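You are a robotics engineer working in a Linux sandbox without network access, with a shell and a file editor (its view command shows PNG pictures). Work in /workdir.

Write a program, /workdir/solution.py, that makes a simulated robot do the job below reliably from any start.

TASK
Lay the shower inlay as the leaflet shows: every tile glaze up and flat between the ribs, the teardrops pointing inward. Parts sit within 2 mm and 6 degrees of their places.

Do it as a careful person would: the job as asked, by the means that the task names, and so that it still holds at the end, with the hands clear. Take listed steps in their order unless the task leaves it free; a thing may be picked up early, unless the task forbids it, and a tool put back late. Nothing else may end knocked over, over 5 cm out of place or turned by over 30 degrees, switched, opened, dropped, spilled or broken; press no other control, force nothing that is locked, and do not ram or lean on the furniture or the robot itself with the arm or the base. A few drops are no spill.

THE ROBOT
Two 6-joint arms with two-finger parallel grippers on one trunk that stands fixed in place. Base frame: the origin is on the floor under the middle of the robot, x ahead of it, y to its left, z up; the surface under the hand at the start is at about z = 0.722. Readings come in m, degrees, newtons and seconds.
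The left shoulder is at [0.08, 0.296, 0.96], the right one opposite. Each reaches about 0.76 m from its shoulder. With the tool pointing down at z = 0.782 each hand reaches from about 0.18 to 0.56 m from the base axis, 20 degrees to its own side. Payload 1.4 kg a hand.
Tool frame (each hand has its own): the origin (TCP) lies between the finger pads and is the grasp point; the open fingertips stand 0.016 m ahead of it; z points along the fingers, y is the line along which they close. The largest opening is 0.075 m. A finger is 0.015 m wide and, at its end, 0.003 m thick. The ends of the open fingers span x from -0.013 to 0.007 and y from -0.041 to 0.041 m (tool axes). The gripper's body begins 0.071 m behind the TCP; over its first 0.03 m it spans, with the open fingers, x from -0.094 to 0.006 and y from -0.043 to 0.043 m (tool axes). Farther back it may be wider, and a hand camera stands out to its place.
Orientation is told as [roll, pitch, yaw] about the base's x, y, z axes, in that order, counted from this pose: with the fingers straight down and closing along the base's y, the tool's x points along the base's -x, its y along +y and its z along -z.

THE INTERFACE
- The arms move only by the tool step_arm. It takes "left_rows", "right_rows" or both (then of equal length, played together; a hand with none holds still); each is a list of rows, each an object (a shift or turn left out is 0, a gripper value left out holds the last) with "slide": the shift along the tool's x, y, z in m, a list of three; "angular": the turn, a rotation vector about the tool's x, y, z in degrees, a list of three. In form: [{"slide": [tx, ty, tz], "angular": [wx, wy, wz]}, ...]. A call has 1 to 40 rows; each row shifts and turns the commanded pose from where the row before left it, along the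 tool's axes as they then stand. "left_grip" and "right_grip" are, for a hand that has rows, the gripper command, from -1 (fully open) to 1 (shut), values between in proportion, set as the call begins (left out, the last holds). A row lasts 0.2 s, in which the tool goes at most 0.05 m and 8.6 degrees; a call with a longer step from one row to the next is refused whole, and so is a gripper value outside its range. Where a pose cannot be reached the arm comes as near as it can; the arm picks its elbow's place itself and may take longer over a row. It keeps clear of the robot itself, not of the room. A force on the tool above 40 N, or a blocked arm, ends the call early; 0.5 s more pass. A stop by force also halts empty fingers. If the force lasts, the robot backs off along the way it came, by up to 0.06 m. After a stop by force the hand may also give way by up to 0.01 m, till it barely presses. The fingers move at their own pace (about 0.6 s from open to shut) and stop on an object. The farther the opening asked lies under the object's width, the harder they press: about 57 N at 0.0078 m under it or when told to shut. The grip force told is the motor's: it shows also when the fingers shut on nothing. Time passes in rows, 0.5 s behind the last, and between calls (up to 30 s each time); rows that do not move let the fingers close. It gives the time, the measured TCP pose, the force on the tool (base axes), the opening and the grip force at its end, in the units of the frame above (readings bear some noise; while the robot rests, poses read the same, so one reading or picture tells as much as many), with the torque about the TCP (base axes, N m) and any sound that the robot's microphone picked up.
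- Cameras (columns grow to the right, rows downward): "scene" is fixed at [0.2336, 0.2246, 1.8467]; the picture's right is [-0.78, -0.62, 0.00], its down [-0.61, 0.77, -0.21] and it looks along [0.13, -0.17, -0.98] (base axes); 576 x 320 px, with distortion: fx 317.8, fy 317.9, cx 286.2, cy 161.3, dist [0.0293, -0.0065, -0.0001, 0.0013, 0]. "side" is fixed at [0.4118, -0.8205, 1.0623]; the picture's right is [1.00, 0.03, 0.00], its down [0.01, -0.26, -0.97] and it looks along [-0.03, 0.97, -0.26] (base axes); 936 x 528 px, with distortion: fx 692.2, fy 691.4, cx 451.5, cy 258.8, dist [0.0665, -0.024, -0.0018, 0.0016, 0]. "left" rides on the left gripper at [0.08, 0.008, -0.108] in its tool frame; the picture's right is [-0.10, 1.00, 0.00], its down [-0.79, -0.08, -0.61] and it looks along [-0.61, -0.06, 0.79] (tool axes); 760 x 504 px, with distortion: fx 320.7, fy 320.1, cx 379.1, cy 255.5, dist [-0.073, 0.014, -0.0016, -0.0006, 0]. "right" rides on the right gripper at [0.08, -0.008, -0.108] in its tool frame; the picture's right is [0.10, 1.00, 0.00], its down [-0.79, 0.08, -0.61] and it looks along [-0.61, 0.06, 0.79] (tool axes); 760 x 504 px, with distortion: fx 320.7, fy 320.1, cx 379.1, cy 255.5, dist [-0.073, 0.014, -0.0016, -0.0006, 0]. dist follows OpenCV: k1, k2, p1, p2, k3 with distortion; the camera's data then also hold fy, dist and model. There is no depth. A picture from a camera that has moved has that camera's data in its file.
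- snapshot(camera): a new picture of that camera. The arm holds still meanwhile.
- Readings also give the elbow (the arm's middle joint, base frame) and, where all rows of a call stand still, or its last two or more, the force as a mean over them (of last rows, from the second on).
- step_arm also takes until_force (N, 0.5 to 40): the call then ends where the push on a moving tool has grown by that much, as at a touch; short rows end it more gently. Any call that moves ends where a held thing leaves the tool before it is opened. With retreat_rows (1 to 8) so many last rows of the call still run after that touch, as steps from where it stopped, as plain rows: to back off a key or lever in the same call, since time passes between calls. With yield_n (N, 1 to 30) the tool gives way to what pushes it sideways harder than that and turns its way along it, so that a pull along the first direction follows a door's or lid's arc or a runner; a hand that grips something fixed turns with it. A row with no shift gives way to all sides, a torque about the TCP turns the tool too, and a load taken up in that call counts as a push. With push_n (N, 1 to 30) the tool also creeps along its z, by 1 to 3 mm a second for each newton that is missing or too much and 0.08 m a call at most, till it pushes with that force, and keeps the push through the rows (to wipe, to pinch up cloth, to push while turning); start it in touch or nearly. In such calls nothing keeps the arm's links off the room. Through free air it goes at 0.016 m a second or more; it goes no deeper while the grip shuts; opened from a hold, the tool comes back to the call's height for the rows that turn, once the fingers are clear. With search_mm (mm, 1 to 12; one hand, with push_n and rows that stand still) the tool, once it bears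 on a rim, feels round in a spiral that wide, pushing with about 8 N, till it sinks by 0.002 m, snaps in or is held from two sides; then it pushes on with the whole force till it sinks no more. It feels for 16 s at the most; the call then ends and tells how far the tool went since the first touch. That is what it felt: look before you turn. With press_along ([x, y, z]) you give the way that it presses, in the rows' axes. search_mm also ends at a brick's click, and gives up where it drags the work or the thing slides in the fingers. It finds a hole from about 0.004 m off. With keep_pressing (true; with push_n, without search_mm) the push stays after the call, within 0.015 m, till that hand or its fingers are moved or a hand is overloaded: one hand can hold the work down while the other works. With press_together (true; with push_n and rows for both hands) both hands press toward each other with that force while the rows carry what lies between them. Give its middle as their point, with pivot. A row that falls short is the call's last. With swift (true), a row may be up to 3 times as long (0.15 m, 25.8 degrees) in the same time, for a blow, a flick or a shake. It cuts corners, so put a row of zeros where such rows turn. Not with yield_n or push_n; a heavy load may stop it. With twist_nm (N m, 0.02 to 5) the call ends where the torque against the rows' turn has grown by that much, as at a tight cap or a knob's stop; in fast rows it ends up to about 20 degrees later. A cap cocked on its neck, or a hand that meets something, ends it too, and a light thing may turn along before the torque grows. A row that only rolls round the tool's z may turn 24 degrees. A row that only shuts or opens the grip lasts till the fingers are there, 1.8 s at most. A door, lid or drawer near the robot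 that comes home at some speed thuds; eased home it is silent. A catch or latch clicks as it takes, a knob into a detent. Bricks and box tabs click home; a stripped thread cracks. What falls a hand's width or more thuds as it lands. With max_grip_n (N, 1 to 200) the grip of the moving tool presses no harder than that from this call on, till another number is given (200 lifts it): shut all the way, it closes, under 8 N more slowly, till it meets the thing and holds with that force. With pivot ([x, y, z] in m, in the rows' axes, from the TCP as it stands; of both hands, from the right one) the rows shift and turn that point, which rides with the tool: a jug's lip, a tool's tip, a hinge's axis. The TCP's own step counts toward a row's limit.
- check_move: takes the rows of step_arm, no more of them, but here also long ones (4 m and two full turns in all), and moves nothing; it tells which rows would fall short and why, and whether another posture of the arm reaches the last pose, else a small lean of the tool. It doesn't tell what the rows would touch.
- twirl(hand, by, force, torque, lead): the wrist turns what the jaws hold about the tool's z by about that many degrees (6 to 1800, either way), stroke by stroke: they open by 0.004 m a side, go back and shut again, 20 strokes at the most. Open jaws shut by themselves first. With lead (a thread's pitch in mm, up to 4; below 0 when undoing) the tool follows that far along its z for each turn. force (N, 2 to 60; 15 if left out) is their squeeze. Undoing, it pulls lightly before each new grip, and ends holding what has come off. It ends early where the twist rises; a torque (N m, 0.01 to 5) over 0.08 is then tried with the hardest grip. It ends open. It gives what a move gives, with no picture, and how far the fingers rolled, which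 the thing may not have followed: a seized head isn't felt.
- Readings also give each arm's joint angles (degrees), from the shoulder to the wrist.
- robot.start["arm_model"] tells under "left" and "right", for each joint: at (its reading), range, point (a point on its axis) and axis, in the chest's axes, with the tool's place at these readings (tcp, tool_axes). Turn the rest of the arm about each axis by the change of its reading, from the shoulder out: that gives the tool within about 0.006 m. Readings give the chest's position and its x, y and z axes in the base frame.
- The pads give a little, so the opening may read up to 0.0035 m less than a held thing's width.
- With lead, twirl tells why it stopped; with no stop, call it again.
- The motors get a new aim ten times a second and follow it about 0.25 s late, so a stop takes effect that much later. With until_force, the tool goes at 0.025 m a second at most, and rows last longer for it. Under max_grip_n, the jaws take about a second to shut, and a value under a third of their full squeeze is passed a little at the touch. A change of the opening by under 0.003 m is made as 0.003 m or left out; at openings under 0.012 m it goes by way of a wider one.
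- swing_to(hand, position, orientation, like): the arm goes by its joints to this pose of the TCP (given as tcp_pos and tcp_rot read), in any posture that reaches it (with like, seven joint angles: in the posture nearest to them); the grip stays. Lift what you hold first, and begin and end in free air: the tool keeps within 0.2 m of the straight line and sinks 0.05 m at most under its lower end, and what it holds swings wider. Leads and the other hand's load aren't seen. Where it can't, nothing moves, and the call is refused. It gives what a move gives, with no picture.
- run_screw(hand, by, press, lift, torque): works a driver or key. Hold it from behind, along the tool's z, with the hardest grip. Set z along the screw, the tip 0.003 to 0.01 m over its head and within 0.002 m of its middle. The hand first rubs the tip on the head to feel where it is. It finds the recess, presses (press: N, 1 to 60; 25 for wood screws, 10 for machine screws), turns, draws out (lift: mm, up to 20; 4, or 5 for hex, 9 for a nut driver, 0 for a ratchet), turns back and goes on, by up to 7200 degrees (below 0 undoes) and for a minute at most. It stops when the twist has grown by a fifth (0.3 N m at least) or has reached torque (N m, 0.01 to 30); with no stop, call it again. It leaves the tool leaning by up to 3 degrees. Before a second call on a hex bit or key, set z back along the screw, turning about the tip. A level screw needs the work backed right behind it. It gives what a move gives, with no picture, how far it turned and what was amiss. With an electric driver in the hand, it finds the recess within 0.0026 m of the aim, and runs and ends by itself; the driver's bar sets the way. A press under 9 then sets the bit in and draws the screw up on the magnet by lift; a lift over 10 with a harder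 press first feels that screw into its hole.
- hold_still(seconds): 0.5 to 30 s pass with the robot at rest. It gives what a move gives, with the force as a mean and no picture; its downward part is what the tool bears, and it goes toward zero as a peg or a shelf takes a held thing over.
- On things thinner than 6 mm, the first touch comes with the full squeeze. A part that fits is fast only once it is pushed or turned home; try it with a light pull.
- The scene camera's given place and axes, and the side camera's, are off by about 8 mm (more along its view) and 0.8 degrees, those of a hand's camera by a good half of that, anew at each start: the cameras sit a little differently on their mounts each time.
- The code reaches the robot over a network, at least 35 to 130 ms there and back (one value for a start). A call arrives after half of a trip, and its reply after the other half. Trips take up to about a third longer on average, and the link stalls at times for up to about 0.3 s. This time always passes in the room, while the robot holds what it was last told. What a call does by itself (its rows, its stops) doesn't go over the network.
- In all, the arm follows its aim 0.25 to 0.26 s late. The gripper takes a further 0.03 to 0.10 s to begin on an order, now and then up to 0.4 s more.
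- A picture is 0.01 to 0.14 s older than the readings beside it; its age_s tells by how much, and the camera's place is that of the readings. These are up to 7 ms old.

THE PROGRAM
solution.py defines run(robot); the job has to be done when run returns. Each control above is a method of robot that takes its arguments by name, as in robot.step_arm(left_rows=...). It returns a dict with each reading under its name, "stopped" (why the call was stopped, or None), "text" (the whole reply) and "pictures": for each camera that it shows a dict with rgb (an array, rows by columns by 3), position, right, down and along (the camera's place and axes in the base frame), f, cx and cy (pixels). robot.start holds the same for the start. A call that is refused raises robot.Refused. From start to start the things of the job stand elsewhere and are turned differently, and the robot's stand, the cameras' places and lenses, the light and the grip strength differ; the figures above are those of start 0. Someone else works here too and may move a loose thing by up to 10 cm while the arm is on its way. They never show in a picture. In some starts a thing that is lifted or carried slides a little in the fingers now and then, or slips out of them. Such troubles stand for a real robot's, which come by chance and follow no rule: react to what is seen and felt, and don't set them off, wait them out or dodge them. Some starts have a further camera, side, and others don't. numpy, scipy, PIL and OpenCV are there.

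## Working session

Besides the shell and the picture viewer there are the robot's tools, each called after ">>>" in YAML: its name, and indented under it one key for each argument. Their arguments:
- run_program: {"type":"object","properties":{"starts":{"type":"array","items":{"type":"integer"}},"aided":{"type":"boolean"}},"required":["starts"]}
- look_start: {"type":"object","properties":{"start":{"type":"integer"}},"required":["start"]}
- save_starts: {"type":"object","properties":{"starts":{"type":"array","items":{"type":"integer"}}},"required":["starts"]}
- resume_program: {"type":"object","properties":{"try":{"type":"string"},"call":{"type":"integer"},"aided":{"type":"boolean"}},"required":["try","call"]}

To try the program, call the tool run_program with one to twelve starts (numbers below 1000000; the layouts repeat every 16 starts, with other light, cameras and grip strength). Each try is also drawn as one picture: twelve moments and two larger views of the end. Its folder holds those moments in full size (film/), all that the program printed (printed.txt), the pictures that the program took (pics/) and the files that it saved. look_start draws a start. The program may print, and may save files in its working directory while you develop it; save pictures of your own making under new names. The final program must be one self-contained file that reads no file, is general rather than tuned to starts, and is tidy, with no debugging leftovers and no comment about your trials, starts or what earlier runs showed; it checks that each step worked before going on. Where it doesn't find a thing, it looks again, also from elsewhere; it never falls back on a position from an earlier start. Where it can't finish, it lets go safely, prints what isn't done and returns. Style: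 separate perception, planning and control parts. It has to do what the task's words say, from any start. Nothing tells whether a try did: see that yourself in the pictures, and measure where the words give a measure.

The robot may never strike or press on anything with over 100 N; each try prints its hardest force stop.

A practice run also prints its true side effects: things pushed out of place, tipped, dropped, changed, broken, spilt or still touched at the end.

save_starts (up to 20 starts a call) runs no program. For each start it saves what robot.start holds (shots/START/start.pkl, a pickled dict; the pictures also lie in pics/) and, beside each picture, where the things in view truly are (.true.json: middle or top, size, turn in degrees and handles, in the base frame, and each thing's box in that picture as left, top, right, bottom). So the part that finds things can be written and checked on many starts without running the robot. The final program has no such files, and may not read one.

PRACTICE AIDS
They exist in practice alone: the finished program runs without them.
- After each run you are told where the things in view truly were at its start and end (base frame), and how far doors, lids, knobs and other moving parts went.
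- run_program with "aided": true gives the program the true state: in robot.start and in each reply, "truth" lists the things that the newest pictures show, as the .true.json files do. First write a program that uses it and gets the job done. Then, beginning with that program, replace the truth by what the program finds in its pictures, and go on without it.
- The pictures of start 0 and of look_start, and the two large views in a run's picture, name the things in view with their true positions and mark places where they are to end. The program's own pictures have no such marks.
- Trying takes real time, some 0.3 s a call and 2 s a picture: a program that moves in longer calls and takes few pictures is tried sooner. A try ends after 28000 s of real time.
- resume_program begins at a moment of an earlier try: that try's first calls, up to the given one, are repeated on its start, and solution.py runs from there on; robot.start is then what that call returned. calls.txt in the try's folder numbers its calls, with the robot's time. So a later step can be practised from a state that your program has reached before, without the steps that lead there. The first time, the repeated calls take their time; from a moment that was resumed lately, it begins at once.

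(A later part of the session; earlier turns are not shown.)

```bash
cd /workdir && cat src/42_strays.py src/45_world.py
```

```text
# ======================================================================================
# Perception: tiles that lie on other things
# ======================================================================================

def surface(bodies, points):
    """The height of the uppermost thing at each point of the table."""
    far = 100.0
    above = pose(np.diag([1.0, -1, -1]), (0, 0, far))
    depth = first_hits(solids_of(bodies, above), points[:, :2] * [1, -1] / (far - TABLE))[1]
    return np.maximum(far - depth, TABLE)


def lay_on(tile, bodies):
    """The pose in which a tile, let down where it is, comes to rest on these bodies."""
    underside = np.r_[face_grid(tile.shape, 0.9 * MM)[0], side_points(tile.shape, 50).reshape(-1, 2)]
    centre, along = tile.pose[:2, 3], tile.pose[:3, 0]
    where = flat(*centre, TABLE, np.arctan2(along[1], along[0]))
    for _ in range(2):
        points = carry_outline(where, underside)
        points = np.c_[points - centre, surface(bodies, points)]
        planes = ConvexHull(np.r_[points, [[0, 0, 0]]]).equations
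        planes = planes[planes[:, 2] > 0.5]
        heights = -planes[:, 3] / planes[:, 2]
        up = planes[heights.argmin(), :3]
        side = unit(np.cross(up, along))
        where = pose(np.c_[np.cross(side, up), side, up], (*centre, heights.min()))
    return where


def misfits(view, guesses, bodies):
    """How badly each guess at a tile, and last no tile at all, explains the colours round its edge.

    Each guess splits the picture by what should show where; the right one leaves the parts most
    even. The figures are zero if the tile is out of view.
    """
    first, camera = guesses[0], view.camera()
    spots, inside = face_grid(first.shape, (0.5 if first.shape == "dot" else 0.7) * MM, 5 * MM)
    spots = spots[inside < 5 * MM]
    points = apply(first.pose, np.c_[spots, np.full(len(spots), first.height)])
    tint, shows = view.tints_at(points)
    if shows.mean() < 0.25:
        return np.zeros(len(guesses) + 1)
    tint, rays = tint[shows], apply(invert(camera), points[shows])
    rays, solids = rays[:, :2] / rays[:, 2:], solids_of(bodies, camera)
    hit, depth = first_hits(solids, rays)
    behind, splits = materials_of(solids, hit), []
    for guess in guesses:
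        own = solids_of([guess], camera)
        hit, near = first_hits(own, rays)
        splits.append(np.where(near < depth, np.where(hit == 1, -1, materials_of(own, hit)), behind))

    def unevenness(part):
        scatter = (np.abs(part - np.median(part, axis=0)).sum(0) + 1) / (len(part) + 5)
        return len(part) * np.log(scatter + [0.02, 0.02, 0.05]).sum()

    return np.array([sum(unevenness(tint[split == label]) for label in np.unique(split))
                     for split in splits + [behind]]) / len(spots)


class Seating:
    """Gathers from pictures whether a tile sits in its place, has just missed it or is not there."""

    def __init__(self, kind, place, bodies):
        outline = tile_outline(SHAPES[kind])
        lever = norm(outline - np.roll(outline, 1, axis=0)).max() / 2

        def near(miss, shifts):
            changes = [shift(*way) for way in circle(miss, shifts)]
            changes += [flat(0, 0, 0, s * miss / lever) for s in (-1, 1)]
            return [Tile(kind, place @ change) for change in changes]

        self.place = place
        self.seated = [Tile(kind, place)] + near(0.5 * MM, 4)
        self.missed = [tile.twin(lay_on(tile, self._round(bodies)))
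                       for miss in (1.2, 2.2, 4.5) for tile in near(miss * MM, 8)]
        self.misfits, self.scores, self.turns, self.headings = 0.0, [], [], []

    def _round(self, bodies):
        return [body for body in bodies if norm((body.pose - self.place)[:2, 3]) > 8 * MM]

    def _nearest_miss(self):
        return self.missed[self.misfits[len(self.seated):-1].argmin()]

    def weigh(self, view):
        bodies = self._round(view.bodies)
        self.misfits += misfits(view, self.seated + self.missed, bodies) * view.on_tray
        tile = self.seated[0] if self.lead() > -0.12 else self._nearest_miss()
        tile = tile.twin(spread=spread(0.5, 6, 0.6, 0.4))
        fit(view, [tile], bodies, reaches=(4, 3, 2.5, 2), hold_camera=True)
        if view.on_tray and tile.seen >= 12 and not shows_floor(view, tile):
            self.scores.append(tile.score)
            self.turns.append(angles_of(invert(self.place) @ tile.pose)[0])
            self.headings.append(drop_heading(view, tile) if tile.kind == "blue" else None)

    def lead(self):
        """By how much a seated tile explains the pictures better than one that missed."""
        return self.misfits[len(self.seated):-1].min() - self.misfits[:len(self.seated)].min()

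    def perched(self, least):
        """The tile as it rests on a rib, or None if it is square in its pocket with this lead."""
        turn = np.median(self.turns or [0.0])
        if self.lead() > -0.2 and abs(turn) > 3.7 * DEG:
            return self.seated[0].twin(self.place @ flat(0, 0, 2 * MM, turn))
        return self._nearest_miss() if self.lead() < least else None

    def is_there(self):
        return max(self.scores, default=0) > 0.5 and self.misfits[-1] > self.misfits[:-1].min() + 0.2

    def is_plain(self):
        return self.is_there() and not self.perched(0.15) and not self.wrong_turn()

    def wrong_turn(self):
        """By how much a teardrop points astray."""
        return Counter(turn for turn in self.headings + [0.0] if turn is not None).most_common(1)[0][0]


def unexpected(view, top, wanted):
    """For each cell: how much better its colour suits a material than what should be there."""
    camera, palette = view.camera(), tints(np.array(list(COLOURS.values())))
    palette -= palette[MATERIALS.index("wood")]
    cells = np.argwhere(top.valid)
    rays = apply(invert(camera), np.c_[top.point(cells), np.full(len(cells), top.height)])
    solids, tint = solids_of(view.bodies, camera), top.tints[top.valid]
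    known = materials_of(solids, first_hits(solids, rays[:, :2] / rays[:, 2:])[0])
    for material in np.flatnonzero(np.bincount(known) > 400):
        palette[material] = np.median(tint[known == material], axis=0)
    distances = norm((tint[:, None] - palette) * [1, 1, 0.4])
    lead = distances[np.arange(len(known)), known] - distances[:, MATERIALS.index(wanted)]
    evidence = np.zeros(top.valid.shape, np.float32)
    evidence[top.valid] = np.clip(lead / 0.12, -1, 1)
    return evidence


def guess_strays(view, top, kind, fallen):
    """Rough poses, on the top view's plane, of patches that have a tile's size and colour."""
    shape = SHAPES[kind]
    evidence = bareness(top.tints) * top.valid if fallen else unexpected(view, top, kind)
    reach = int(SIZES[shape][0] / 2 / top.step) + 6
    cells = np.mgrid[-reach:reach + 1, -reach:reach + 1].transpose(1, 2, 0) * top.step
    yaws, merits = np.arange(60 if shape == "strip" else 1) * 3 * DEG, []
    for yaw in yaws:
        inside = depth_inside(tile_outline(shape), cells @ attitude(yaw)[:2, :2])
        face, ring = inside > 0, (inside < -3 * MM) & (inside > -9 * MM)
        merits.append(cv2.filter2D(evidence, -1, face / face.sum(), borderType=0)
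                      - cv2.filter2D(np.maximum(evidence, 0), -1, ring / ring.sum(), borderType=0) / 2)
    merit, best = np.max(merits, axis=0), np.argmax(merits, axis=0)
    return [flat(*top.point(cell), top.height, yaws[best[tuple(cell)]])
            for cell in peaks(merit, 0.12, 15)[:6]]


def settle(view, tile):
    """Let a tile down on the things under it while its top keeps its place in the picture."""
    eye, top = view.camera()[:3, 3], apply(tile.pose, (0, 0, tile.height))
    for _ in range(2):
        tile.pose = lay_on(tile, view.bodies)
        now = apply(tile.pose, (0, 0, tile.height))
        tile.pose = shift(*(eye + (top - eye) * (eye - now)[2] / (eye - top)[2] - now)) @ tile.pose


def fit_stray(view, tile):
    """Fit a tile that lies on other things, from a rough pose."""
    for reaches, deviation in (((7, 5, 4, 3), spread(2, 5, 4, 0.5)), ((4, 3, 2, 2), spread(2, 3, 2, 0.7))):
        settle(view, tile)
        tile.spread = deviation * ([0.1, 0.1, 1, 1, 1, 0.2] if tile.on_table() else 1)
        if tile.shape == "strip":
            tile.pose = tile.pose @ shift(slide_to_end(view, tile) or 0.0)
        else:
            tile.pose = tile.pose @ flat(0, 0, 0, outline_yaw(view, tile))
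        fit(view, [tile], view.bodies, reaches=reaches, hold_camera=True)
    return tile


def fit_near(view, kind, place):
    """Fit a tile that sits in a place or has just missed it."""
    seating = Seating(kind, place, view.bodies)
    seating.weigh(view)
    tile = (seating.perched(0) or seating.seated[0]).twin(spread=spread(1, 1, 1, 0.5))
    fit(view, [tile], view.bodies, hold_camera=True)
    return tile


def shows_well(view, tile):
    """Whether a tile is near, and enough of it is in view to tell where it lies."""
    share = share_in_view(view, tile)
    enough = share > 0.7
    if tile.shape == "strip" and not (tile.fallen and enough):
        enough = share > 0.4 and slide_to_end(view, tile) is not None
    return enough and sight_range(view, tile.middle()) < 0.5


def find_stray(view, kind, places):
    """A tile of this kind that lies on other things, on its side or tilted in a place, or None."""
    top, strip = TopView(view, FLOOR + 16 * MM, 2 * MM, radius=0.3), SHAPES[kind] == "strip"
    tiles, found = [fit_near(view, kind, place) for place in places if strip], []
    for fallen in (False, True)[:1 + strip]:
        for where, turn in itertools.product(guess_strays(view, top, kind, fallen), (0, np.pi)[:1 + fallen]):
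            tile = Tile(kind, where, fallen=fallen)
            tile.pose = where @ flat(0, 0, -tile.height, turn)
            tiles.append(fit_stray(view, tile))
    for tile in tiles:
        gain = np.diff(misfits(view, [tile], view.bodies))[0]
        heading = drop_heading(view, tile) if kind == "blue" else 0.0
        if (tile.score > (0.78 if strip else 0.72) and gain > 0.15 and shows_well(view, tile)
                and heading is not None and (glaze_kind(view, tile) == kind) != tile.fallen):
            tile.pose = tile.pose @ flat(0, 0, 0, heading)
            found.append((gain + tile.score, tile))
    return max(found, key=lambda pair: pair[0], default=(0, None))[1]


# ======================================================================================
# Perception: what is known of the table
# ======================================================================================

class Slot:
    """A place in the tray, the kind of tile that the leaflet puts there, and the tile that it has.

    Its state is "empty", "unsure" (not looked at since the tile was touched), "perched" (the
    tile rests on a rib) or "seated".
    """

    def __init__(self, kind, u, v, turn=0.0):
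        self.kind, self.local = kind, flat(u, v, 0, turn)
        self.tile, self.state = None, "empty"
        self.nudges = self.failures = 0

    def may_nudge(self):
        return SHAPES[self.kind] != "strip" and self.nudges < 4

    def __str__(self):
        return "{} tile at ({:.0f}, {:.0f}) mm in the tray".format(self.kind, *self.local[:2, 3] / MM)


def leaflet_steps():
    signs = list(itertools.product((1, -1), repeat=2))
    return [
        [Slot("green", s * CHANNEL, 0, 90 * DEG) for s in (1, -1)],
        [Slot("red", 0, s * PITCH / 2) for s in (1, -1)],
        [Slot("white", 0, s * 1.5 * PITCH) for s in (1, -1)]
        + [Slot("white", s * PITCH, t * PITCH / 2) for s, t in signs],
        [Slot("blue", s * PITCH, t * 1.5 * PITCH, np.arctan2(-t, -s)) for s, t in signs],
        [Slot("black", s * PITCH / 2, t * PITCH, 45 * DEG) for s, t in signs]
        + [Slot("yellow", s * PITCH / 2, 0, 45 * DEG) for s in (1, -1)],
    ]


def share_in_view(view, tile):
    points = side_points(tile.shape, 8)[1::2].reshape(-1, 2)
    points = np.r_[points, points * 0.5]
    return face_tints(view, tile, points)[1].mean()


def sight_range(view, points):
    """The camera's distance from points, counted longer for a slanting sight."""
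    sight = view.camera()[:3, 3] - points
    return norm(sight) ** 2 / np.maximum(sight[..., 2], 0.01)


def levelled(where, height=TABLE):
    return flat(*where[:2, 3], height, angles_of(where)[0])


def surprise(forecast, covariance, found):
    change = twist_between(forecast, found)
    return change @ np.linalg.solve(covariance, change)


def overlap(one, other):
    return gap_between(one.footprint(), other.footprint()) < -3 * MM


def agree(bodies):
    """Whether a fair part of these bodies' edges was found in the picture."""
    found = sum(body.score * body.seen for body in bodies)
    return found > max(12, 0.4 * sum(body.seen for body in bodies))


class World:
    """The tray, its slots and the loose tiles, kept up to date from the hands' pictures."""

    LAID = spread(0.2, 0.5, 0.45, 0.15)
    LOOSE = spread(0.15, 2, 3, 0.15)
    ASTRAY = spread(1, 2, 2, 0.6)
    HELD = np.array([0.2 * DEG, 0.4 * DEG, 0.3 * DEG, 2 * MM, 0.3 * MM, 0.4 * MM])
    SLID = HELD * [2, 5, 1, 1.5, 1, 3]
    FRESH_STRIP = HELD * [1, 1, 1, 1, 1, 5]
    CELLS = np.array([(x, y, TABLE) for x in np.arange(0.2, 0.8, 0.04) for y in np.arange(-0.6, 0.61, 0.04)])
    MOVED = 160

    def __init__(self):
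        self.tray, self.tray_lost = None, False
        self.loose, self.mirages, self.handled = [], [], set()
        self.steps = leaflet_steps()
        self.slots = [slot for step in self.steps for slot in step]
        self.doubt = np.zeros(len(self.CELLS))

    def having(self, state):
        return [slot for slot in self.slots if slot.state == state]

    def missing(self):
        """The kinds of which fewer tiles are known than slots are left."""
        wanted = Counter(slot.kind for slot in self.having("empty"))
        return set(wanted - Counter(tile.kind for tile in self.loose))

    def stray(self):
        """The topmost of the wanted tiles that lie on the tray or on something else, or None."""
        kinds = [slot.kind for slot in self.having("empty")]
        strays = [tile for tile in self.loose if tile.kind in kinds and not tile.on_table()]
        return max(strays, key=Tile.top, default=None)

    def farthest(self):
        """The table is free of other things up to this far ahead."""
        return 0.56 if self.tray is None else self.tray.pose[0, 3] + 0.22

    def expect(self, slot):
        """Note that a tile should now sit in this slot."""
        slot.tile, slot.state = Tile(slot.kind, self.place_of(slot)), "unsure"

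    def judge(self, slot, seating):
        """Note what the pictures have shown of a slot; a tile that has been nudged is doubted less."""
        perched, turn = seating.perched(0.02 - 0.05 * slot.nudges), seating.wrong_turn()
        tile = perched or seating.seated[0]
        if seating.is_there() and not turn and (not perched or slot.may_nudge()):
            slot.tile, slot.state = tile, "perched" if perched else "seated"
            return
        slot.tile, slot.state = None, "empty"
        slot.failures += 1
        if seating.is_there():
            self.loose.append(tile.twin(tile.pose @ flat(0, 0, 0, turn)))
        else:
            self.suspect(tile.middle(), 0.05, 5)

    def mislay(self, kind, point):
        """Note that a tile has left the fingers about here; it may have dropped into a slot."""
        self.suspect(point, 0.05, 5)
        for slot in self.having("empty"):
            if slot.kind == kind and norm(self.place_of(slot)[:2, 3] - point[:2]) < 15 * MM:
                self.expect(slot)

    def _add_stray(self, tile):
        """A tile that has only just missed a slot of its kind belongs to that slot; any other is loose."""
        for slot in self.having("empty"):
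            twin = tile.twin(turned_like(tile.pose, self.place_of(slot), tile.symmetry))
            offset = invert(self.place_of(slot)) @ twin.pose
            miss = norm(offset[:2, 3]) + abs(angles_of(offset)[0]) * tile.length / 2
            reach, state = (8 * MM, "perched") if slot.may_nudge() else (1.5 * MM, "unsure")
            if slot.kind == tile.kind and miss < reach and not tile.fallen:
                slot.tile, slot.state = twin, state
                return
        self.loose.append(tile)

    def suspect(self, point, radius, weight=1.0):
        """Note that a tile may lie near this point."""
        self.doubt += weight * np.exp(-0.5 * (norm((self.CELLS - point)[:, :2]) / radius) ** 2)

    def least_known(self):
        """The point round which a missing tile most likely lies; asking again gives another."""
        nearness = np.exp(-0.5 * (norm(self.CELLS[:, None] - self.CELLS) / 0.07) ** 2)
        self.doubt *= np.abs(self.CELLS[:, 0] - self.tray.pose[0, 3] - 0.05) < 0.21
        best = (nearness @ self.doubt).argmax()
        self.doubt *= 1 - 0.5 * nearness[best]
        return self.CELLS[best]

    def place_of(self, slot):
        return self.tray.pose @ slot.local

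    def laid(self):
        return [slot.tile for slot in self.slots if slot.tile]

    def bodies(self):
        return [self.tray] + self.laid() + self.loose

    def find_tray(self, hand):
        """Find the tray wherever it lies; its first sighting sets the frame for both hands.

        The ribs repeat, so a pose's merit is the count of edge points found less those missed.
        """
        view = hand.view()
        start, covariance = view.hand, view.covariance

        def attempt(guess, reaches):
            tray = self.tray or Body(TRAY_MODEL, levelled(guess, FLOOR))
            view.hand = tray.pose @ invert(turned_like(guess, tray.pose, 2)) @ start
            view.covariance, marks = covariance, [tray] + [tile.twin() for tile in self.laid()]
            fit(view, marks, reaches=reaches)
            merit = sum(mark.seen * (2 * mark.score - 1) for mark in marks)
            return merit, start @ invert(view.hand) @ tray.pose

        def best(guesses, reaches):
            return max((attempt(guess, reaches) for guess in guesses), key=lambda result: result[0])

        _, seen = best(guess_trays(view) + ([self.tray.pose] if self.tray else []), (12, 10, 8, 6, 4, 2.5))
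        lattice = itertools.product((-PITCH, 0, PITCH), repeat=2)
        merit, seen = best([seen @ shift(u, v) for u, v in lattice], (3, 2))
        if merit < 480:
            return False
        if self.tray is None:
            self.tray = Body(TRAY_MODEL, levelled(seen, FLOOR))
            self.suspect(seen[:3, 3], 0.3)
        elif surprise(start, covariance, self.tray.pose @ invert(seen) @ start) > self.MOVED:
            self._move_tray(seen)
        attempt(seen, (3, 2))
        hand.calibration.learn(view)
        return True

    def _move_tray(self, seen):
        change = levelled(seen, FLOOR) @ invert(self.tray.pose)
        for body in [self.tray] + self.laid():
            body.pose = change @ body.pose

    def look(self, hand, search=False):
        """Take a picture, and fit the hand, its load and the loose tiles to it."""
        view = hand.view()
        twins = self._locate(view, hand, (7, 5, 3, 2))
        if not view.sure or view.surprise > self.MOVED / 4:
            hand.wait()
            view = hand.view()
            twins = self._locate(view, hand, (7, 5, 3, 2))
        if not view.sure:
            twins = self._locate(view, hand, (16, 12, 9, 6, 4, 2.5))
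        moved = view.on_tray and view.surprise > self.MOVED
        if moved:
            self._move_tray(hand.where() @ invert(view.hand) @ self.tray.pose)
            self._locate(view, hand, (7, 5, 3, 2))
        if view.sure:
            hand.calibration.learn(view)
        self.tray_lost = not view.on_tray and view.bodies[0].seen > 300
        if moved or self.tray_lost:
            raise Trouble("the tray is not where it was")
        if hand.load:
            self._follow_load(view, hand)
        for tile, twin in twins.items():
            tile.score = twin.score * view.sure * (twin.seen >= 8)
            if tile.score > 0.7 and sight_range(view, tile.middle()) < max(tile.range, 0.3):
                tile.pose = levelled(twin.pose) if tile.on_table() else twin.pose
                tile.range = sight_range(view, tile.middle())
        if search:
            self._take_in(view, twins)
        return view

    def _locate(self, view, hand, reaches):
        """Fit the hand to the known things; gives the loose tiles in view with their fitted twins."""
        view.hand, view.covariance = forecast, covariance = hand.where(), hand.calibration.uncertainty()
        marks = [Body(TRAY_MODEL, self.tray.pose)]
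        marks += [slot.tile.twin(spread=self.LAID if slot.state == "seated" else self.ASTRAY)
                  for slot in self.slots if slot.tile and share_in_view(view, slot.tile) > 0]
        twins = {tile: tile.twin(spread=self.LOOSE if tile.on_table() else self.ASTRAY)
                 for tile in self.loose if share_in_view(view, tile) > 0.2}
        view.bodies = bodies = marks + list(twins.values())
        if hand.load:
            hand.load.pose = view.hand @ hand.grip
        fit(view, bodies + [hand.load] * bool(hand.load), reaches=reaches)
        view.sure = agree(bodies)
        view.on_tray = view.sure and agree(marks)
        if not view.sure:
            view.hand, view.covariance = forecast, covariance
        view.surprise = surprise(forecast, covariance, view.hand)
        return twins

    def _follow_load(self, view, hand):
        """Measure how a tile sits in the fingers: at the first look, and again if it has slid.

        The farther it would have slid, the more plainly the picture has to show that.
        """
        best, merit = hand.load, hand.load.score + 0.12 if hand.grip_seen else -1
        best.pose = known = view.hand @ hand.grip
        held = self.FRESH_STRIP if best.shape == "strip" and not hand.grip_seen else self.HELD
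        for slide, deviation in [(0, held)] + [(slide * MM, self.SLID) for slide in (0, 4, -4, 9, -9)]:
            if merit > 0.87:
                break
            twin = self._fit_load(view, best.twin(view.hand @ shift(slide) @ hand.grip, deviation))
            jump = norm((twin.pose - known)[:3, 3]) / MM * hand.grip_seen
            score = twin.score - 0.05 * max(jump - 3.5, 0)
            if twin.seen >= 8 and score > merit:
                best, merit = twin, score + 0.12 * (deviation is held)
        slide = slide_to_end(view, best) if best.shape == "strip" else None
        if slide and abs(slide) > 2 * MM:
            twin = self._fit_load(view, best.twin(best.pose @ shift(slide), held))
            best = twin if twin.score > best.score + 0.03 else best
        hand.load.pose, hand.load.score = best.pose, best.score
        hand.grip, hand.grip_seen = invert(view.hand) @ best.pose, True

    def _fit_load(self, view, tile):
        tile.in_hand = True
        fit(view, [tile], self.bodies(), reaches=(5, 4, 3, 2, 2, 2), hold_camera=True)
        return tile

    def _take_in(self, view, twins):
        """Drop the tiles that have left their places, and add or renew those that the view shows."""
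        shows = [view.is_free(view.pixels_of(self.CELLS + [x, y, 0])) for x, y in circle(0.03, 4)]
        quality = np.clip((0.62 - sight_range(view, self.CELLS)) / 0.25, 0, 1)
        self.doubt *= 1 - 0.85 * np.all(shows, axis=0) * quality
        for tile, twin in twins.items():
            covered = tile.on_table() and (self.missing() & self.handled or self._under_stray(tile))
            if (tile.score < 0.45 and share_in_view(view, tile) > 0.7
                    and sight_range(view, tile.middle()) < 0.5 and not covered):
                self.lose(tile)
                view.bodies.remove(twin)
        for new in find_tiles(view, self.tray):
            new.pose = levelled(new.pose)
            new.range = sight_range(view, new.middle()) / max(share_in_view(view, new), 0.1)
            rivals = [tile for tile in self.loose if overlap(tile, new)]
            nearer = all(new.range < 1.2 * tile.range and tile.on_table() for tile in rivals)
            if nearer and self._real(view, new):
                self.loose = [tile for tile in self.loose if tile not in rivals] + [new]
                view.bodies = [body for body in view.bodies if body not in map(twins.get, rivals)] + [new]
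        for kind in self.missing() & self.handled if view.sure else ():
            places = [self.place_of(slot) for slot in self.having("empty") if slot.kind == kind]
            stray = find_stray(view, kind, places)
            if stray and self._real(view, stray):
                self._add_stray(stray)

    def _under_stray(self, tile):
        return any(overlap(tile, other) for other in self.loose if not other.on_table())

    def _real(self, view, tile):
        """Whether a find is not a laid tile, the tape on the table's edge or a spot found empty before."""
        top = apply(invert(view.camera()) @ tile.pose, [(0, 0, tile.height)])
        behind = first_hits(solids_of(self.laid(), view.camera()), top[:, :2] / top[:, 2:])[1] < top[:, 2]
        on_edge = tile.shape == "strip" and tile.footprint()[:, 0].max() < self.tray.pose[0, 3] - 0.12
        mirage = any(norm(tile.middle() - point) < 8 * MM for point in self.mirages)
        return not (behind[0] or on_edge or mirage)

    def lose(self, tile):
        self.loose = [other for other in self.loose if other is not tile]
        self.suspect(tile.middle(), 0.07, 2)

    def nearest(self, tile, within):
        """The loose tile of the same kind that now lies where this one was, or None."""
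        alike = [(norm(other.middle() - tile.middle()), k) for k, other in enumerate(self.loose)
                 if other.kind == tile.kind]
        return self.loose[min(alike)[1]] if alike and min(alike)[0] < within else None

    def obstacles(self, but=None):
        """Outlines and top heights of what stands on the table."""
        parts = [(TRAY_OUTLINE, RIDGE)] + [(outline, RIM) for outline in BARS + TRIANGLES]
        return ([(carry_outline(self.tray.pose, outline), FLOOR + height) for outline, height in parts]
                + [(tile.footprint(), tile.top()) for tile in self.loose + self.laid() if tile is not but])
```

```bash
cd /workdir && cat src/50_kinematics.py && cat dev_common.py dev_perch.py && cat ev.py show.py sl.py
```

```text
# ======================================================================================
# Planning: the arm's kinematics and its errors
# ======================================================================================

HAND_IN_TOOL = pose(np.diag([-1.0, 1, -1]), (5 * MM, 0, 15.9 * MM))
BEAM = np.array([0.16, 0.428, 0.855])


class Arm:
    """Closed-form kinematics of one arm, for the hand's poses as the robot reads them."""

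    LOW = np.array([-140, -80, 12, -86, -80, -116]) * DEG
    HIGH = np.array([140, 112, 157, 86, 80, 116]) * DEG
    BEND = 13.76 * DEG

    def __init__(self, start, side):
        model = start["arm_model"][side]
        points, axes = np.array(model["point"]), np.array(model["tool_axes"])
        self.base = points[0] * [1, 1, 0] + start["chest position"]
        self.offset = norm((points[1] - points[0])[:2])
        wrist = points[6] + axes[2] * ((points[5] - points[6]) @ axes[2])
        self.links = norm(np.diff([points[1], points[3], points[4], wrist], axis=0))
        self.wrist = apply(invert(HAND_IN_TOOL), axes @ (wrist - model["tcp"]))

    def _plane(self, hands):
        """The arm's heading, and in its plane the hand's turn, its pitch and the forearm's end."""
        turn, last = hands[..., :3, :3], self.links[2]
        wrist = hands[..., :3, 3] + turn @ self.wrist - self.base
        heading = np.arctan2(wrist[..., 1], wrist[..., 0])
        turn = attitude(-heading) @ turn
        pitch = np.arctan2(-turn[..., 0, 2], -turn[..., 2, 2]) % (2 * np.pi)
        out = norm(wrist[..., :2]) - self.offset - last * np.sin(pitch)
        return heading, turn, pitch, out, wrist[..., 2] - last * np.cos(pitch)

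    def stretch(self, hands):
        """By how far a pose lies beyond the straight arm."""
        return np.hypot(*self._plane(hands)[3:]) - self.links[:2].sum()

    def joints(self, hands):
        """Heading, shoulder, elbow, and the wrist's pitch, sway and roll."""
        upper, fore, _ = self.links
        heading, turn, pitch, out, up = self._plane(hands)
        cosine = (out ** 2 + up ** 2 - upper ** 2 - fore ** 2) / (2 * upper * fore)
        elbow = np.arccos(np.clip(cosine, -1, 1))
        shoulder = np.arctan2(out, up) - np.arctan2(fore * np.sin(elbow), upper + fore * np.cos(elbow))
        level = np.cos(pitch)[..., None] * turn[..., 0, :] - np.sin(pitch)[..., None] * turn[..., 2, :]
        return np.stack([heading, shoulder, elbow, pitch - shoulder - elbow - self.BEND,
                         np.arcsin(np.clip(-turn[..., 1, 2], -1, 1)),
                         np.arctan2(level[..., 1], -level[..., 0])], -1)

    def hands(self, joints):
        heading, shoulder, elbow, pitch, sway, roll = np.moveaxis(joints, -1, 0)
        angles = np.stack([shoulder, shoulder + elbow, shoulder + elbow + pitch + self.BEND], -1)
        out, up = self.offset + np.sin(angles) @ self.links, np.cos(angles) @ self.links
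        wrist = self.base + np.stack([out * np.cos(heading), out * np.sin(heading), up], -1)
        turn = attitude(heading, np.pi - angles[..., 2]) @ attitude(0.0, 0.0, sway) @ attitude(roll)
        return pose(turn, wrist - turn @ self.wrist)

    def nearest(self, hands, margin=0.0, bend=0.0):
        """The poses that come of keeping every joint this far from its limits, and the elbow bent."""
        joints = self.joints(hands)
        low, high = self.LOW + margin, self.HIGH - margin
        low = np.where(np.arange(6) == 2, np.maximum(low, bend), low)
        joints += (np.clip(joints, low, high) - joints)[..., 2:3] * [0, -0.5, 1, -0.5, 0, 0]
        return self.hands(np.clip(joints, low, high))

    def margin(self, hands):
        """How far the tightest joint is from its limit; below zero the pose is out of reach."""
        joints = self.joints(hands)
        return np.minimum(joints - self.LOW, self.HIGH - joints).min(-1)

    def error_basis(self, hands):
        """How each error of the arm twists the hand, and each error's usual size.

        The errors are the base's and the hand's misplacement and, for each joint, an offset,
        a sag under gravity, a wave over its turn and its play. The last twelve are short-lived.
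        """
        joints = self.joints(hands)
        heading, shoulder, elbow, pitch = np.moveaxis(joints[..., :4], -1, 0)
        tip, turn = hands[..., :3, 3], hands[..., :3, :3]
        facing = attitude(heading)
        out, side, up = np.moveaxis(facing, -1, 0)

        def along(angle):
            return out * np.sin(angle)[..., None] + up * np.cos(angle)[..., None]

        def hinge(axis, point):
            return np.concatenate([axis, np.cross(axis, tip - point)], -1)

        def slide(axis):
            return np.concatenate([0 * axis, axis], -1)

        last = shoulder + elbow + pitch + self.BEND
        points = [self.base + 0 * tip, self.base + self.offset * out]
        for length, angle in zip(self.links, (shoulder, shoulder + elbow, last)):
            points.append(points[-1] + length * along(angle))
        points.append(points[-1])
        axes = [up, side, side, side, along(last + np.pi / 2), turn[..., 2]]
        hinges = [hinge(axis, point) for axis, point in zip(axes, points)]
        masses = [(1.3, (points[1] + points[2]) / 2), (1.0, (points[2] + points[3]) / 2),
                  (0.85, (points[3] + points[4]) / 2), (0.7, tip + turn @ [0.035, 0, 0.105])]
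        world = [axis + 0 * tip for axis in np.eye(3)]
        columns = [(hinge(axis, self.base), size) for axis, size in zip(world, (0.008, 0.008, 0.03))]
        columns += [(slide(axis), size) for axis, size in zip(world, (0.02, 0.02, 0.004))]
        for axis in np.moveaxis(turn, -1, 0):
            columns += [(hinge(axis, tip), 0.006), (slide(axis), 0.0015)]
        for k, (twist, size) in enumerate(zip(hinges, (0.02, 0.02, 0.02, 0.045, 0.035, 0.035))):
            columns += [(twist, size)] + [(twist * wave(joints[..., k, None]), 0.008)
                                          for wave in (np.sin, np.cos)]
            if 0 < k < 5:
                load = sum(9.8 * mass * np.cross(centre - points[k], axes[k])[..., 2]
                           for mass, centre in masses[k - 1:])
                columns.append((twist * load[..., None], 0.003 if k < 3 else 0.01))
        columns += zip(hinges, np.array([0.1, 0.04, 0.05, 0.08, 0.08, 0.12]) * DEG)
        columns += [(hinge(axis, tip), 0.1 * DEG) for axis in world]
        columns += [(slide(axis), 0.45 * MM) for axis in world]
        return np.stack([twist for twist, _ in columns], -1), np.array([size for _, size in columns])


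class Calibration:
    """A Kalman filter that learns where the hand truly is for a pose that the robot reads."""

    def __init__(self, arm, reading):
        self.arm, self.reading = arm, reading
        self.sizes = arm.error_basis(reading)[1]
        self.errors = np.zeros(len(self.sizes))
        self.covariance = np.diag(self.sizes ** 2)

    def moved(self, reading):
        travel = np.abs(self.arm.joints(reading) - self.arm.joints(self.reading))
        distance = norm(twist_between(self.reading, reading) * [0.15, 0.15, 0.15, 1, 1, 1])
        kept = np.ones(len(self.errors))
        kept[-12:-6] = np.exp(-travel / (0.6 * DEG) - distance / 0.05)
        kept[-6:] = 0.97 * np.exp(-distance / 0.08)
        self.errors *= kept
        self.covariance = self.covariance * np.outer(kept, kept) + np.diag((1 - kept ** 2) * self.sizes ** 2)
        self.reading = reading

    def _twists(self, readings):
        return self.arm.error_basis(readings)[0] @ self.errors

    def true(self, reading):
        return displace(reading, self._twists(reading))

    def uncertainty(self):
        basis = self.arm.error_basis(self.reading)[0]
        return basis @ self.covariance @ basis.T

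    def to_read(self, hands):
        """The poses to ask for so that the hand truly comes to these."""
        readings = hands
        for _ in range(2):
            twists = self._twists(readings)
            back = Rotation.from_rotvec(-twists[..., :3].reshape(-1, 3)).as_matrix()
            readings = pose(back.reshape(hands.shape[:-2] + (3, 3)) @ hands[..., :3, :3],
                            hands[..., :3, 3] - twists[..., 3:])
        return readings

    def learn(self, view):
        """Take in a view's fitted pose, whose fit began from this filter's forecast."""
        basis = self.arm.error_basis(self.reading)[0]
        forecast = basis @ self.covariance @ basis.T
        gain = self.covariance @ basis.T @ np.linalg.inv(forecast)
        self.errors += gain @ (twist_between(self.reading, view.hand) - basis @ self.errors)
        self.covariance -= gain @ (forecast - view.covariance) @ gain.T
        self.covariance = (self.covariance + self.covariance.T) / 2


import pickle,time,traceback
LOG=[]
np.set_printoptions(suppress=True,linewidth=200,precision=2)
U=np.r_[[57.3]*3,[1e3]*3]
OUT=[]
def P(*a):
    if not OUT: OUT.append(open('log.txt','w'))
    print(*a,file=OUT[0],flush=True)
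def ang(T): return angles_of(T)/DEG
def rec(t): return (t.kind,t.pose,t.score,t.fallen)
_look=World.look
def look(self,hand,search=False):
    w0=hand.where();loose0=[rec(t) for t in self.loose];g0=hand.grip;t0=hand.reply['t'];dropped=set(self.handled)
    v=_look(self,hand,search)
    n=len(LOG)
    LOG.append(dict(side=hand.side,rgb=cv2.imencode('.jpg',v.rgb,[cv2.IMWRITE_JPEG_QUALITY,97,cv2.IMWRITE_JPEG_SAMPLING_FACTOR,cv2.IMWRITE_JPEG_SAMPLING_FACTOR_444])[1],hand=v.hand,start=w0,cov=v.covariance,mount=v.mount,opening=v.opening,tray=self.tray.pose,f=v.focal[0],fy=v.focal[1],cx=v.centre[0],cy=v.centre[1],dist=v.distortion,
       loose=[rec(t) for t in self.loose],loose0=loose0,filled=[s.state=='seated' for s in self.slots],perched=[(i,s.tile.pose) for i,s in enumerate(self.slots) if s.state=='perched'],grip0=g0,load=hand.load and rec(hand.load),extra=[],dropped=dropped,reading=hand.calibration.reading))
    s=f'  #{n} {hand.side[0]} sure{int(v.sure)}{int(v.on_tray)} s{v.surprise:.0f}{" WAITED" if hand.reply["t"]!=t0 else ""} d{twist_between(w0,v.hand)*U} z{(v.hand[2,3]-TABLE)/MM:.1f} e{hand.arm.joints(hand.calibration.reading)[2]/DEG:.0f}'
    if hand.load:
        g=invert(v.hand)@hand.load.pose;s+=f' load {hand.load.score:.2f}/{hand.load.seen} g{g[:3,3]/MM}{ang(g)} w{hand.opening()/MM:.1f}'
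    if search: s+=f' loose {len(self.loose)} missing {self.missing() or ""}'
    P(s);return v
World.look=look
_play=Hand._play
def play(self,aims,**o):
    ok=_play(self,aims,**o)
    if not ok: P('  !! play',self.side,self.reply['stopped'],[l[:200] for l in self.reply['text'].split('\n') if 'row' in l and not l.startswith('stopped')][:1],self.reading()[:3,3]/MM,np.array(self._read('force')))
    return ok
Hand._play=play
_adj=Hand.adjust
def adj(self,tw,*a,**k):
    ok=_adj(self,tw,*a,**k);P('    adjust',tw*U,'lag',twist_between(self.aim,self.reading())[3:]/MM,'F',np.array(self._read('force')));return ok
Hand.adjust=adj
def save(robot): pickle.dump(dict(log=LOG,truth=robot.start.get('truth')),open('log.pkl','wb'))
_choose=Planner.choose
def choose(self,slots):
    t0=time.process_time();p=_choose(self,slots);dt=time.process_time()-t0
    if not np.isfinite(p.cost): P('NO PLAN',[str(s) for s in slots],[(t.kind,t.pose[:2,3]) for t in self.world.loose if t.kind in [s.kind for s in slots]],f'{dt:.1f}s')
    elif isinstance(p,Drag): P('PLAN drag',p.tile.kind+'!'*p.tile.fallen,p.hand.side,f'{p.cost:.2f}',p.tile.pose[:3,3]/MM,ang(p.tile.pose),'spot',apply(invert(p.tile.pose),p.contact[:3,3])/MM,'att',ang(p.contact),'way',p.way/MM,p.slot,f'{dt:.1f}s t',p.hand.reply['t'])
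    else: P('PLAN take',p.tile.kind+'!'*p.tile.fallen,p.hand.side,f'{p.cost:.2f}',p.tile.pose[:3,3]/MM,ang(p.tile.pose),'grasp',ang(p.grasp),(p.grasp[:3,3]/MM).round(1),round(p.opening/MM,1),p.slot or p.goal[:2,3]/MM,f'{dt:.1f}s t',p.hand.reply['t'])
    return p
Planner.choose=choose
def _init(self,*a):
    Exception.__init__(self,*a);P('TROUBLE',*a)
Trouble.__init__=_init
_steer=Worker.steer
def steer(self,hand,stage,*a):
    ok=_steer(self,hand,stage,*a);e=invert(stage.pose@stage.point)@hand.load.pose@stage.point
    P('  steer',ok,'z',round(((stage.pose@stage.point)[2,3]-FLOOR)/MM,1),'err',e[:3,3]/MM,ang(e));return ok
Worker.steer=steer
_take=Worker.take
def take(self,plan):
    _take(self,plan);h=plan.hand;P('  took',round(h.opening()/MM,1),h._read('finger_force'),'grip',h.grip[:3,3]/MM,ang(h.grip))
Worker.take=take
_weigh=Seating.weigh
def weigh(self,view):
    _weigh(self,view);self.txt=getattr(self,'txt','')+f' {self.lead():+.2f}/{self.misfits[-1]-self.misfits[:-1].min():.2f}'
Seating.weigh=weigh
_judge=World.judge
def judge(self,slot,S):
    _judge(self,slot,S);k=S.txt.count('/');r=invert(S.place)@(S.perched(99)).pose
    P('CHECK',slot,self.slots.index(slot),'filled' if slot.state=='seated' else 'NOT FILLED',len(LOG)-k,k,slot.state,S.txt,np.array(S.scores),np.array(S.turns)/DEG,*([] if slot.state=='seated' else [r[:3,3]/MM,ang(r)]))
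World.judge=judge
_as=World._add_stray
def add_stray(self,t):
    _as(self,t);r=invert(self.tray.pose)@t.pose;P('STRAY',t.kind+'!'*t.fallen,r[:3,3]/MM,ang(r),f'{t.score:.2f}','loose' if t in self.loose else 'perched',len(LOG))
World._add_stray=add_stray
_insp=Job.inspect
def inspect(self):
    _insp(self);P('INSPECT',[self.world.slots.index(s) for s in self.world.having('unsure')])
Job.inspect=inspect
_fm=find_mount
def find_mount(v):
    r=_fm(v);P('MOUNT',round(r[1],2));return r
_search=Job.search
def search(self,looks):
    _search(self,looks)
    if looks>20: report(self.world)
Job.search=search
def report(W):
    for t in W.loose: P('LOOSE',t.kind,*(t.pose[:2,3]).round(4),round(ang(t.pose)[0],1),round(t.range,2))
    P('TRAY',*W.tray.pose[:2,3].round(4),round(ang(W.tray.pose)[0],2),'missing',W.missing(),'looks',len(LOG))
_run=run
_finish=Job.finish
def finish(self):
    _finish(self);P('EMPTY',[str(s)+s.state for s in self.world.slots if s.state!='seated'],'t',max(h.clock() for h in self.hands))
Job.finish=finish
Job.SECONDS=2600
def run(robot):
    try: _run(robot)
    except Exception: P(traceback.format_exc())
    P('END cpu',round(time.process_time()),'looks',len(LOG))
    save(robot)
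_mt=World._move_tray
def mt(self,seen):
    d=invert(self.tray.pose)@seen;P('TRAYMOVE',d[:3,3]/MM,ang(d));_mt(self,seen)
World._move_tray=mt
RNG=np.random.default_rng(int(time.time()*1000)%2**31)
TRUTH=[[]]
def _picture(self):
    r=self.robot.snapshot(camera=self.side);t=r.get('truth')
    TRUTH[0]=(t.get('things',[]) if isinstance(t,dict) else t) or []
    return r['pictures'][self.side]
Hand._picture=_picture
_descent=descent
def descent(hand,plan,world):
    st=_descent(hand,plan,world);s=plan.slot
    if s and hand.load.shape!='strip' and s.failures==0:
        if not hasattr(s,'off'):
            a=RNG.uniform(0,2*np.pi);dot=hand.load.shape=='dot'
            r=RNG.uniform(1.2,2.4)*MM*(dot or RNG.random()<.2)
            s.off=flat(r*np.cos(a),r*np.sin(a),0,RNG.uniform(-5,5)*DEG*(r>0)*(1 if dot else .3));P('OFF',r/MM)
        for x in st: x.pose=x.pose@s.off
    return st
def truth_at(place):
    c=[t for t in TRUTH[0] if norm(np.array(t['centre'][:2])-place[:2,3])<.02]
    return (c[0]['centre'][2],c[0]['tilt'],c[0]['yaw']) if c else None
_w2=Seating.weigh
def weigh2(self,view):
    _w2(self,view);self.truth=truth_at(self.place) or getattr(self,'truth',None)
    self.hist=getattr(self,'hist',[])+[np.array(self.misfits)]
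Seating.weigh=weigh2
_j2=World.judge
JUDGED=[]
def judge2(self,slot,S):
    n=slot.nudges;_j2(self,slot,S);P('TRUE',self.slots.index(slot),slot.kind,n,slot.state,f'{S.lead():+.2f}',len(S.hist),S.truth)
    JUDGED.append(dict(k=self.slots.index(slot),kind=slot.kind,nudges=n,state=slot.state,hist=S.hist,truth=S.truth,turns=S.turns,scores=S.scores,n=len(LOG)))
World.judge=judge2
_save=save
def save(robot):
    _save(robot);pickle.dump(JUDGED,open('judged.pkl','wb'))
import sys,re
run=sys.argv[1];lo,hi=(int(sys.argv[2]),int(sys.argv[3])) if len(sys.argv)>3 else (0,9999)
n=0;last=None;rep=0;out=[]
for l in open(f'runs/{run}/log.txt'):
    m=re.match(r'  #(\d+)',l)
    if m: n=int(m[1]);continue
    if not lo<=n<=hi or l.startswith(('    adj','  steer True','  took','LOOSE','MOUNT','EMPTY')): continue
    l=re.sub(r'\s+',' ',l.strip());l=re.sub(r'(\d+\.\d)\d+',r'\1',l) if not l.startswith('CHECK') else l
    l=l.replace(' mm in the tray','').replace(' tile at','').replace('[ ','[').replace('TROUBLE','!').replace('PLAN ','')
    l=re.sub(r' [\d.]+s t (\d+)\.\d',r' t\1',l)
    key=l[:22]
    if key==last and not l.startswith(('take','drag','CHECK')): rep+=1;continue
    if rep: out[-1]+=f' x{rep+1}'
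    last,rep=key,0;out.append(f'{n} {l[:150]}')
print('\n'.join(out))
from core import *
import pickle,sys
np.set_printoptions(suppress=True,linewidth=200,precision=2)
U=np.r_[[57.3]*3,[1e3]*3]
def load(run):
    D=pickle.load(open(f'runs/{run}/log.pkl','rb'));return D['log']
def mkview(e):
    e=dict(e);e['rgb']=cv2.imdecode(e['rgb'],1);return View(e,e['hand'],e['cov'],e['mount'],e['opening'])
def outline(im,v,kind,T,col,k=1,o0=(0,0)):
    t=Tile(kind,T);o=tile_outline(t.shape);n=20
    o=np.concatenate([np.linspace(a,b,n) for a,b in zip(o,np.roll(o,-1,0))])
    p=v.pixels_of(apply(T,np.c_[o,np.full(len(o),t.height)]))
    cv2.polylines(im,[np.round(((p-o0+.5)*k-.5)*16).astype(np.int32)],True,col,1,cv2.LINE_AA,4)
def panel(e,n,crop=None,k=1,draw=True):
    v=mkview(e);x0,y0,w,h=crop or (0,0,760,504)
    im=cv2.resize(v.rgb[y0:y0+h,x0:x0+w],None,fx=k,fy=k,interpolation=cv2.INTER_CUBIC if k>1 else cv2.INTER_AREA)
    if draw:
        for kind,T,sc,*_ in e['loose']:
            if share_in_view(v,Tile(kind,T))>.1: outline(im,v,kind,T,(255,0,255) if sc>.6 else (0,255,255),k,(x0,y0))
        for kind,T,sc,*_ in e['extra']+([e['load']] if e['load'] else []): outline(im,v,kind,T,(255,0,0),k,(x0,y0))
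    cv2.putText(im,str(n),(4,18),0,.6,(255,255,0),2);return im
if __name__=='__main__':
    L=load(sys.argv[1]);ns=[int(x) for x in sys.argv[2].split(',')];mode=sys.argv[3] if len(sys.argv)>3 else 'f'
    crop,k,c={'f':(None,.66,3),'c':((230,0,300,340),1.25,4),'z':((280,130,200,200),2,4),'F':(None,1,2)}[mode[0]]
    ims=[panel(L[n],n,crop,k,'n' not in mode) for n in ns];c=min(c,len(ims))
    while len(ims)%c: ims.append(ims[0]*0)
    cv2.imwrite('tmp/v.png',np.vstack([np.hstack(ims[i:i+c]) for i in range(0,len(ims),c)])[...,::-1])
from show import *
run=sys.argv[1];k=int(sys.argv[2]);L=load(run);W=World();ims=[]
for n in map(int,sys.argv[3].split(',')):
    e=L[n];v=mkview(e);T=e['tray']@W.slots[k].local
    c=v.pixels_of(apply(T,[(0,0,.01)]))[0];r=int(24*MM*v.focal[0]/norm(v.camera()[:3,3]-T[:3,3]))
    s=260/(2*r);M=np.array([[s,0,130-s*c[0]],[0,s,130-s*c[1]]])
    im=cv2.warpAffine(v.rgb,M,(260,260),flags=cv2.INTER_CUBIC);im=(255*(im/255)**.6).astype(np.uint8)
    o=v.pixels_of(apply(T,np.c_[tile_outline('dot'),np.full(4,.01)]))@M[:,:2].T+M[:,2]
    for p in o: cv2.circle(im,tuple(np.round(p).astype(int)),2,(255,0,255),-1)
    cv2.putText(im,str(n),(4,18),0,.6,(0,0,255),2);ims.append(im)
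while len(ims)%6: ims.append(ims[0]*0)
cv2.imwrite('tmp/v.png',np.vstack([np.hstack(ims[i:i+6]) for i in range(0,len(ims),6)])[...,::-1])
```

```bash
cd /workdir && ls runs | tail -24 && python ev.py 031_8 0 140 | cut -c1-170 | head -60
```

```text
029_start79
029_start85
029_start91
029_start94
030_start112
030_start113
030_start114
030_start115
030_start116
030_start117
030_start118
030_start119
030_start120
030_start121
030_start127
030_start79
031_start0
031_start10
031_start12
031_start2
031_start3
031_start4
031_start8
031_start9Traceback (most recent call last):
  File "/workdir/ev.py", line 4, in <module>
    for l in open(f'runs/{run}/log.txt'):
             ~~~~^^^^^^^^^^^^^^^^^^^^^^^
FileNotFoundError: [Errno 2] No such file or directory: 'runs/031_8/log.txt'
```

```bash
cd /workdir && python ev.py 031_start8 0 140 | cut -c1-170 | head -40; for r in runs/029_* runs/030_* runs/031_*; do echo $r $(grep -c "did not come to its place" $r/log.txt); done
```

```text
10 TRAY 0.5 0.0 -1.9 missing set() looks 11
10 take green right 5.9 [686.3 -100.5 722. ] [-102.1 -0. 0. ] grasp [180. 35. -15.] [89.9 0.5 7.5] 27.2 [514.9 -349.6] t116
16 take green right 1.0 [511.5 -349.2 722. ] [-0.1 -0. 0. ] grasp [-0. -0. 0.] [-50.6 0. 9.5] 27.2 green (-94, 0) t168
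27 CHECK green (-94, 0) 1 filled 26 2 seated +0.10/0.50 +0.35/1.63 [0.97 1. ] [0.13 0.06]
27 TRUE 1 green 0 seated +0.3 2 None
27 drag green left 7.3 [722.9 151.2 722. ] [86.8 -0. 0. ] spot [-0.3 -12.1 17.7] att [-102.5 -0. 40. ] way [-70. 0.] None t138
32 take green left 4.3 [654.4 154.9 722. ] [69.9 -0. 0. ] grasp [180. -10. 15.] [52. -0.5 7.5] 27.2 green (94, 0) t246
46 steer False z 2.2 err [8.7 10.3 6.2] [-1.2 0.0 2.0]
46 ! the tile did not come to its place
52 steer False z 4.0 err [2.7 -0.6 5.0] [0.3 -0.6 0.3]
52 ! the tile did not come to its place
60 steer False z 4.0 err [7.5 1.8 4.3] [0.3 0.0 0.5]
60 ! the tile did not come to its place
72 steer False z 2.2 err [0.4 2.0 5.4] [-0.1 0.5 -0.4]
72 ! the tile did not come to its place
81 steer False z 2.2 err [13.0 10.5 7.1] [-0.3 1.0 2.0]
81 ! the tile did not come to its place
81 !! play left stopped in row 6 (left hand): the force on the tool changed by as much as was asked; the commanded pose now lies on the row's line, as fa
81 STRAY green! [118.2 -12.2 -12.3] [90.1 -0.0 -0.1] 0.8 loose 82
82 take white right 11.9 [611.0 -122.6 722. ] [-3.3 -0. 0. ] grasp [45. 30. 0.] [-0.3 -0.3 5. ] 67.0 [454.9 -379.6] t219
88 drag green! left 34.0 [623.5 54. 722. ] [87.7 -0. 0. ] spot [54.3 8.7 15.5] att [71.0 0. -30. ] way [45. -77.9] None t428
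98 NO ['green (94, 0)', 'green (-94, 0)'] [] 0.0s
98 ! no tile can be had
104 NO ['green (94, 0)', 'green (-94, 0)'] [] 0.0s
104 ! no tile can be had
110 NO ['green (94, 0)', 'green (-94, 0)'] [] 0.0s
110 ! no tile can be had
116 NO ['green (94, 0)', 'green (-94, 0)'] [] 0.0s
116 ! no tile can be had
122 NO ['green (94, 0)', 'green (-94, 0)'] [] 0.0s
122 ! no tile can be had
128 NO ['green (94, 0)', 'green (-94, 0)'] [] 0.0s
128 ! no tile can be had
134 NO ['green (94, 0)', 'green (-94, 0)'] [] 0.0s
134 ! no tile can be had
140 NO ['green (94, 0)', 'green (-94, 0)'] [] 0.0s
140 ! no tile can be had
runs/029_start102 2
runs/029_start109 3
runs/029_start62 1
runs/029_start63 6
runs/029_start64 0
runs/029_start65 1
runs/029_start70 3
runs/029_start77 0
runs/029_start79 9
runs/029_start85 3
runs/029_start91 1
runs/029_start94 0
runs/030_start112 0
runs/030_start113 0
runs/030_start114 0
runs/030_start115 0
runs/030_start116 2
runs/030_start117 2
runs/030_start118 0
runs/030_start119 1
runs/030_start120 1
runs/030_start121 0
runs/030_start127 3
runs/030_start79 3
runs/031_start0 2
runs/031_start10 1
runs/031_start12 2
runs/031_start2 0
runs/031_start3 0
runs/031_start4 0
runs/031_start8 7
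runs/031_start9 0
```

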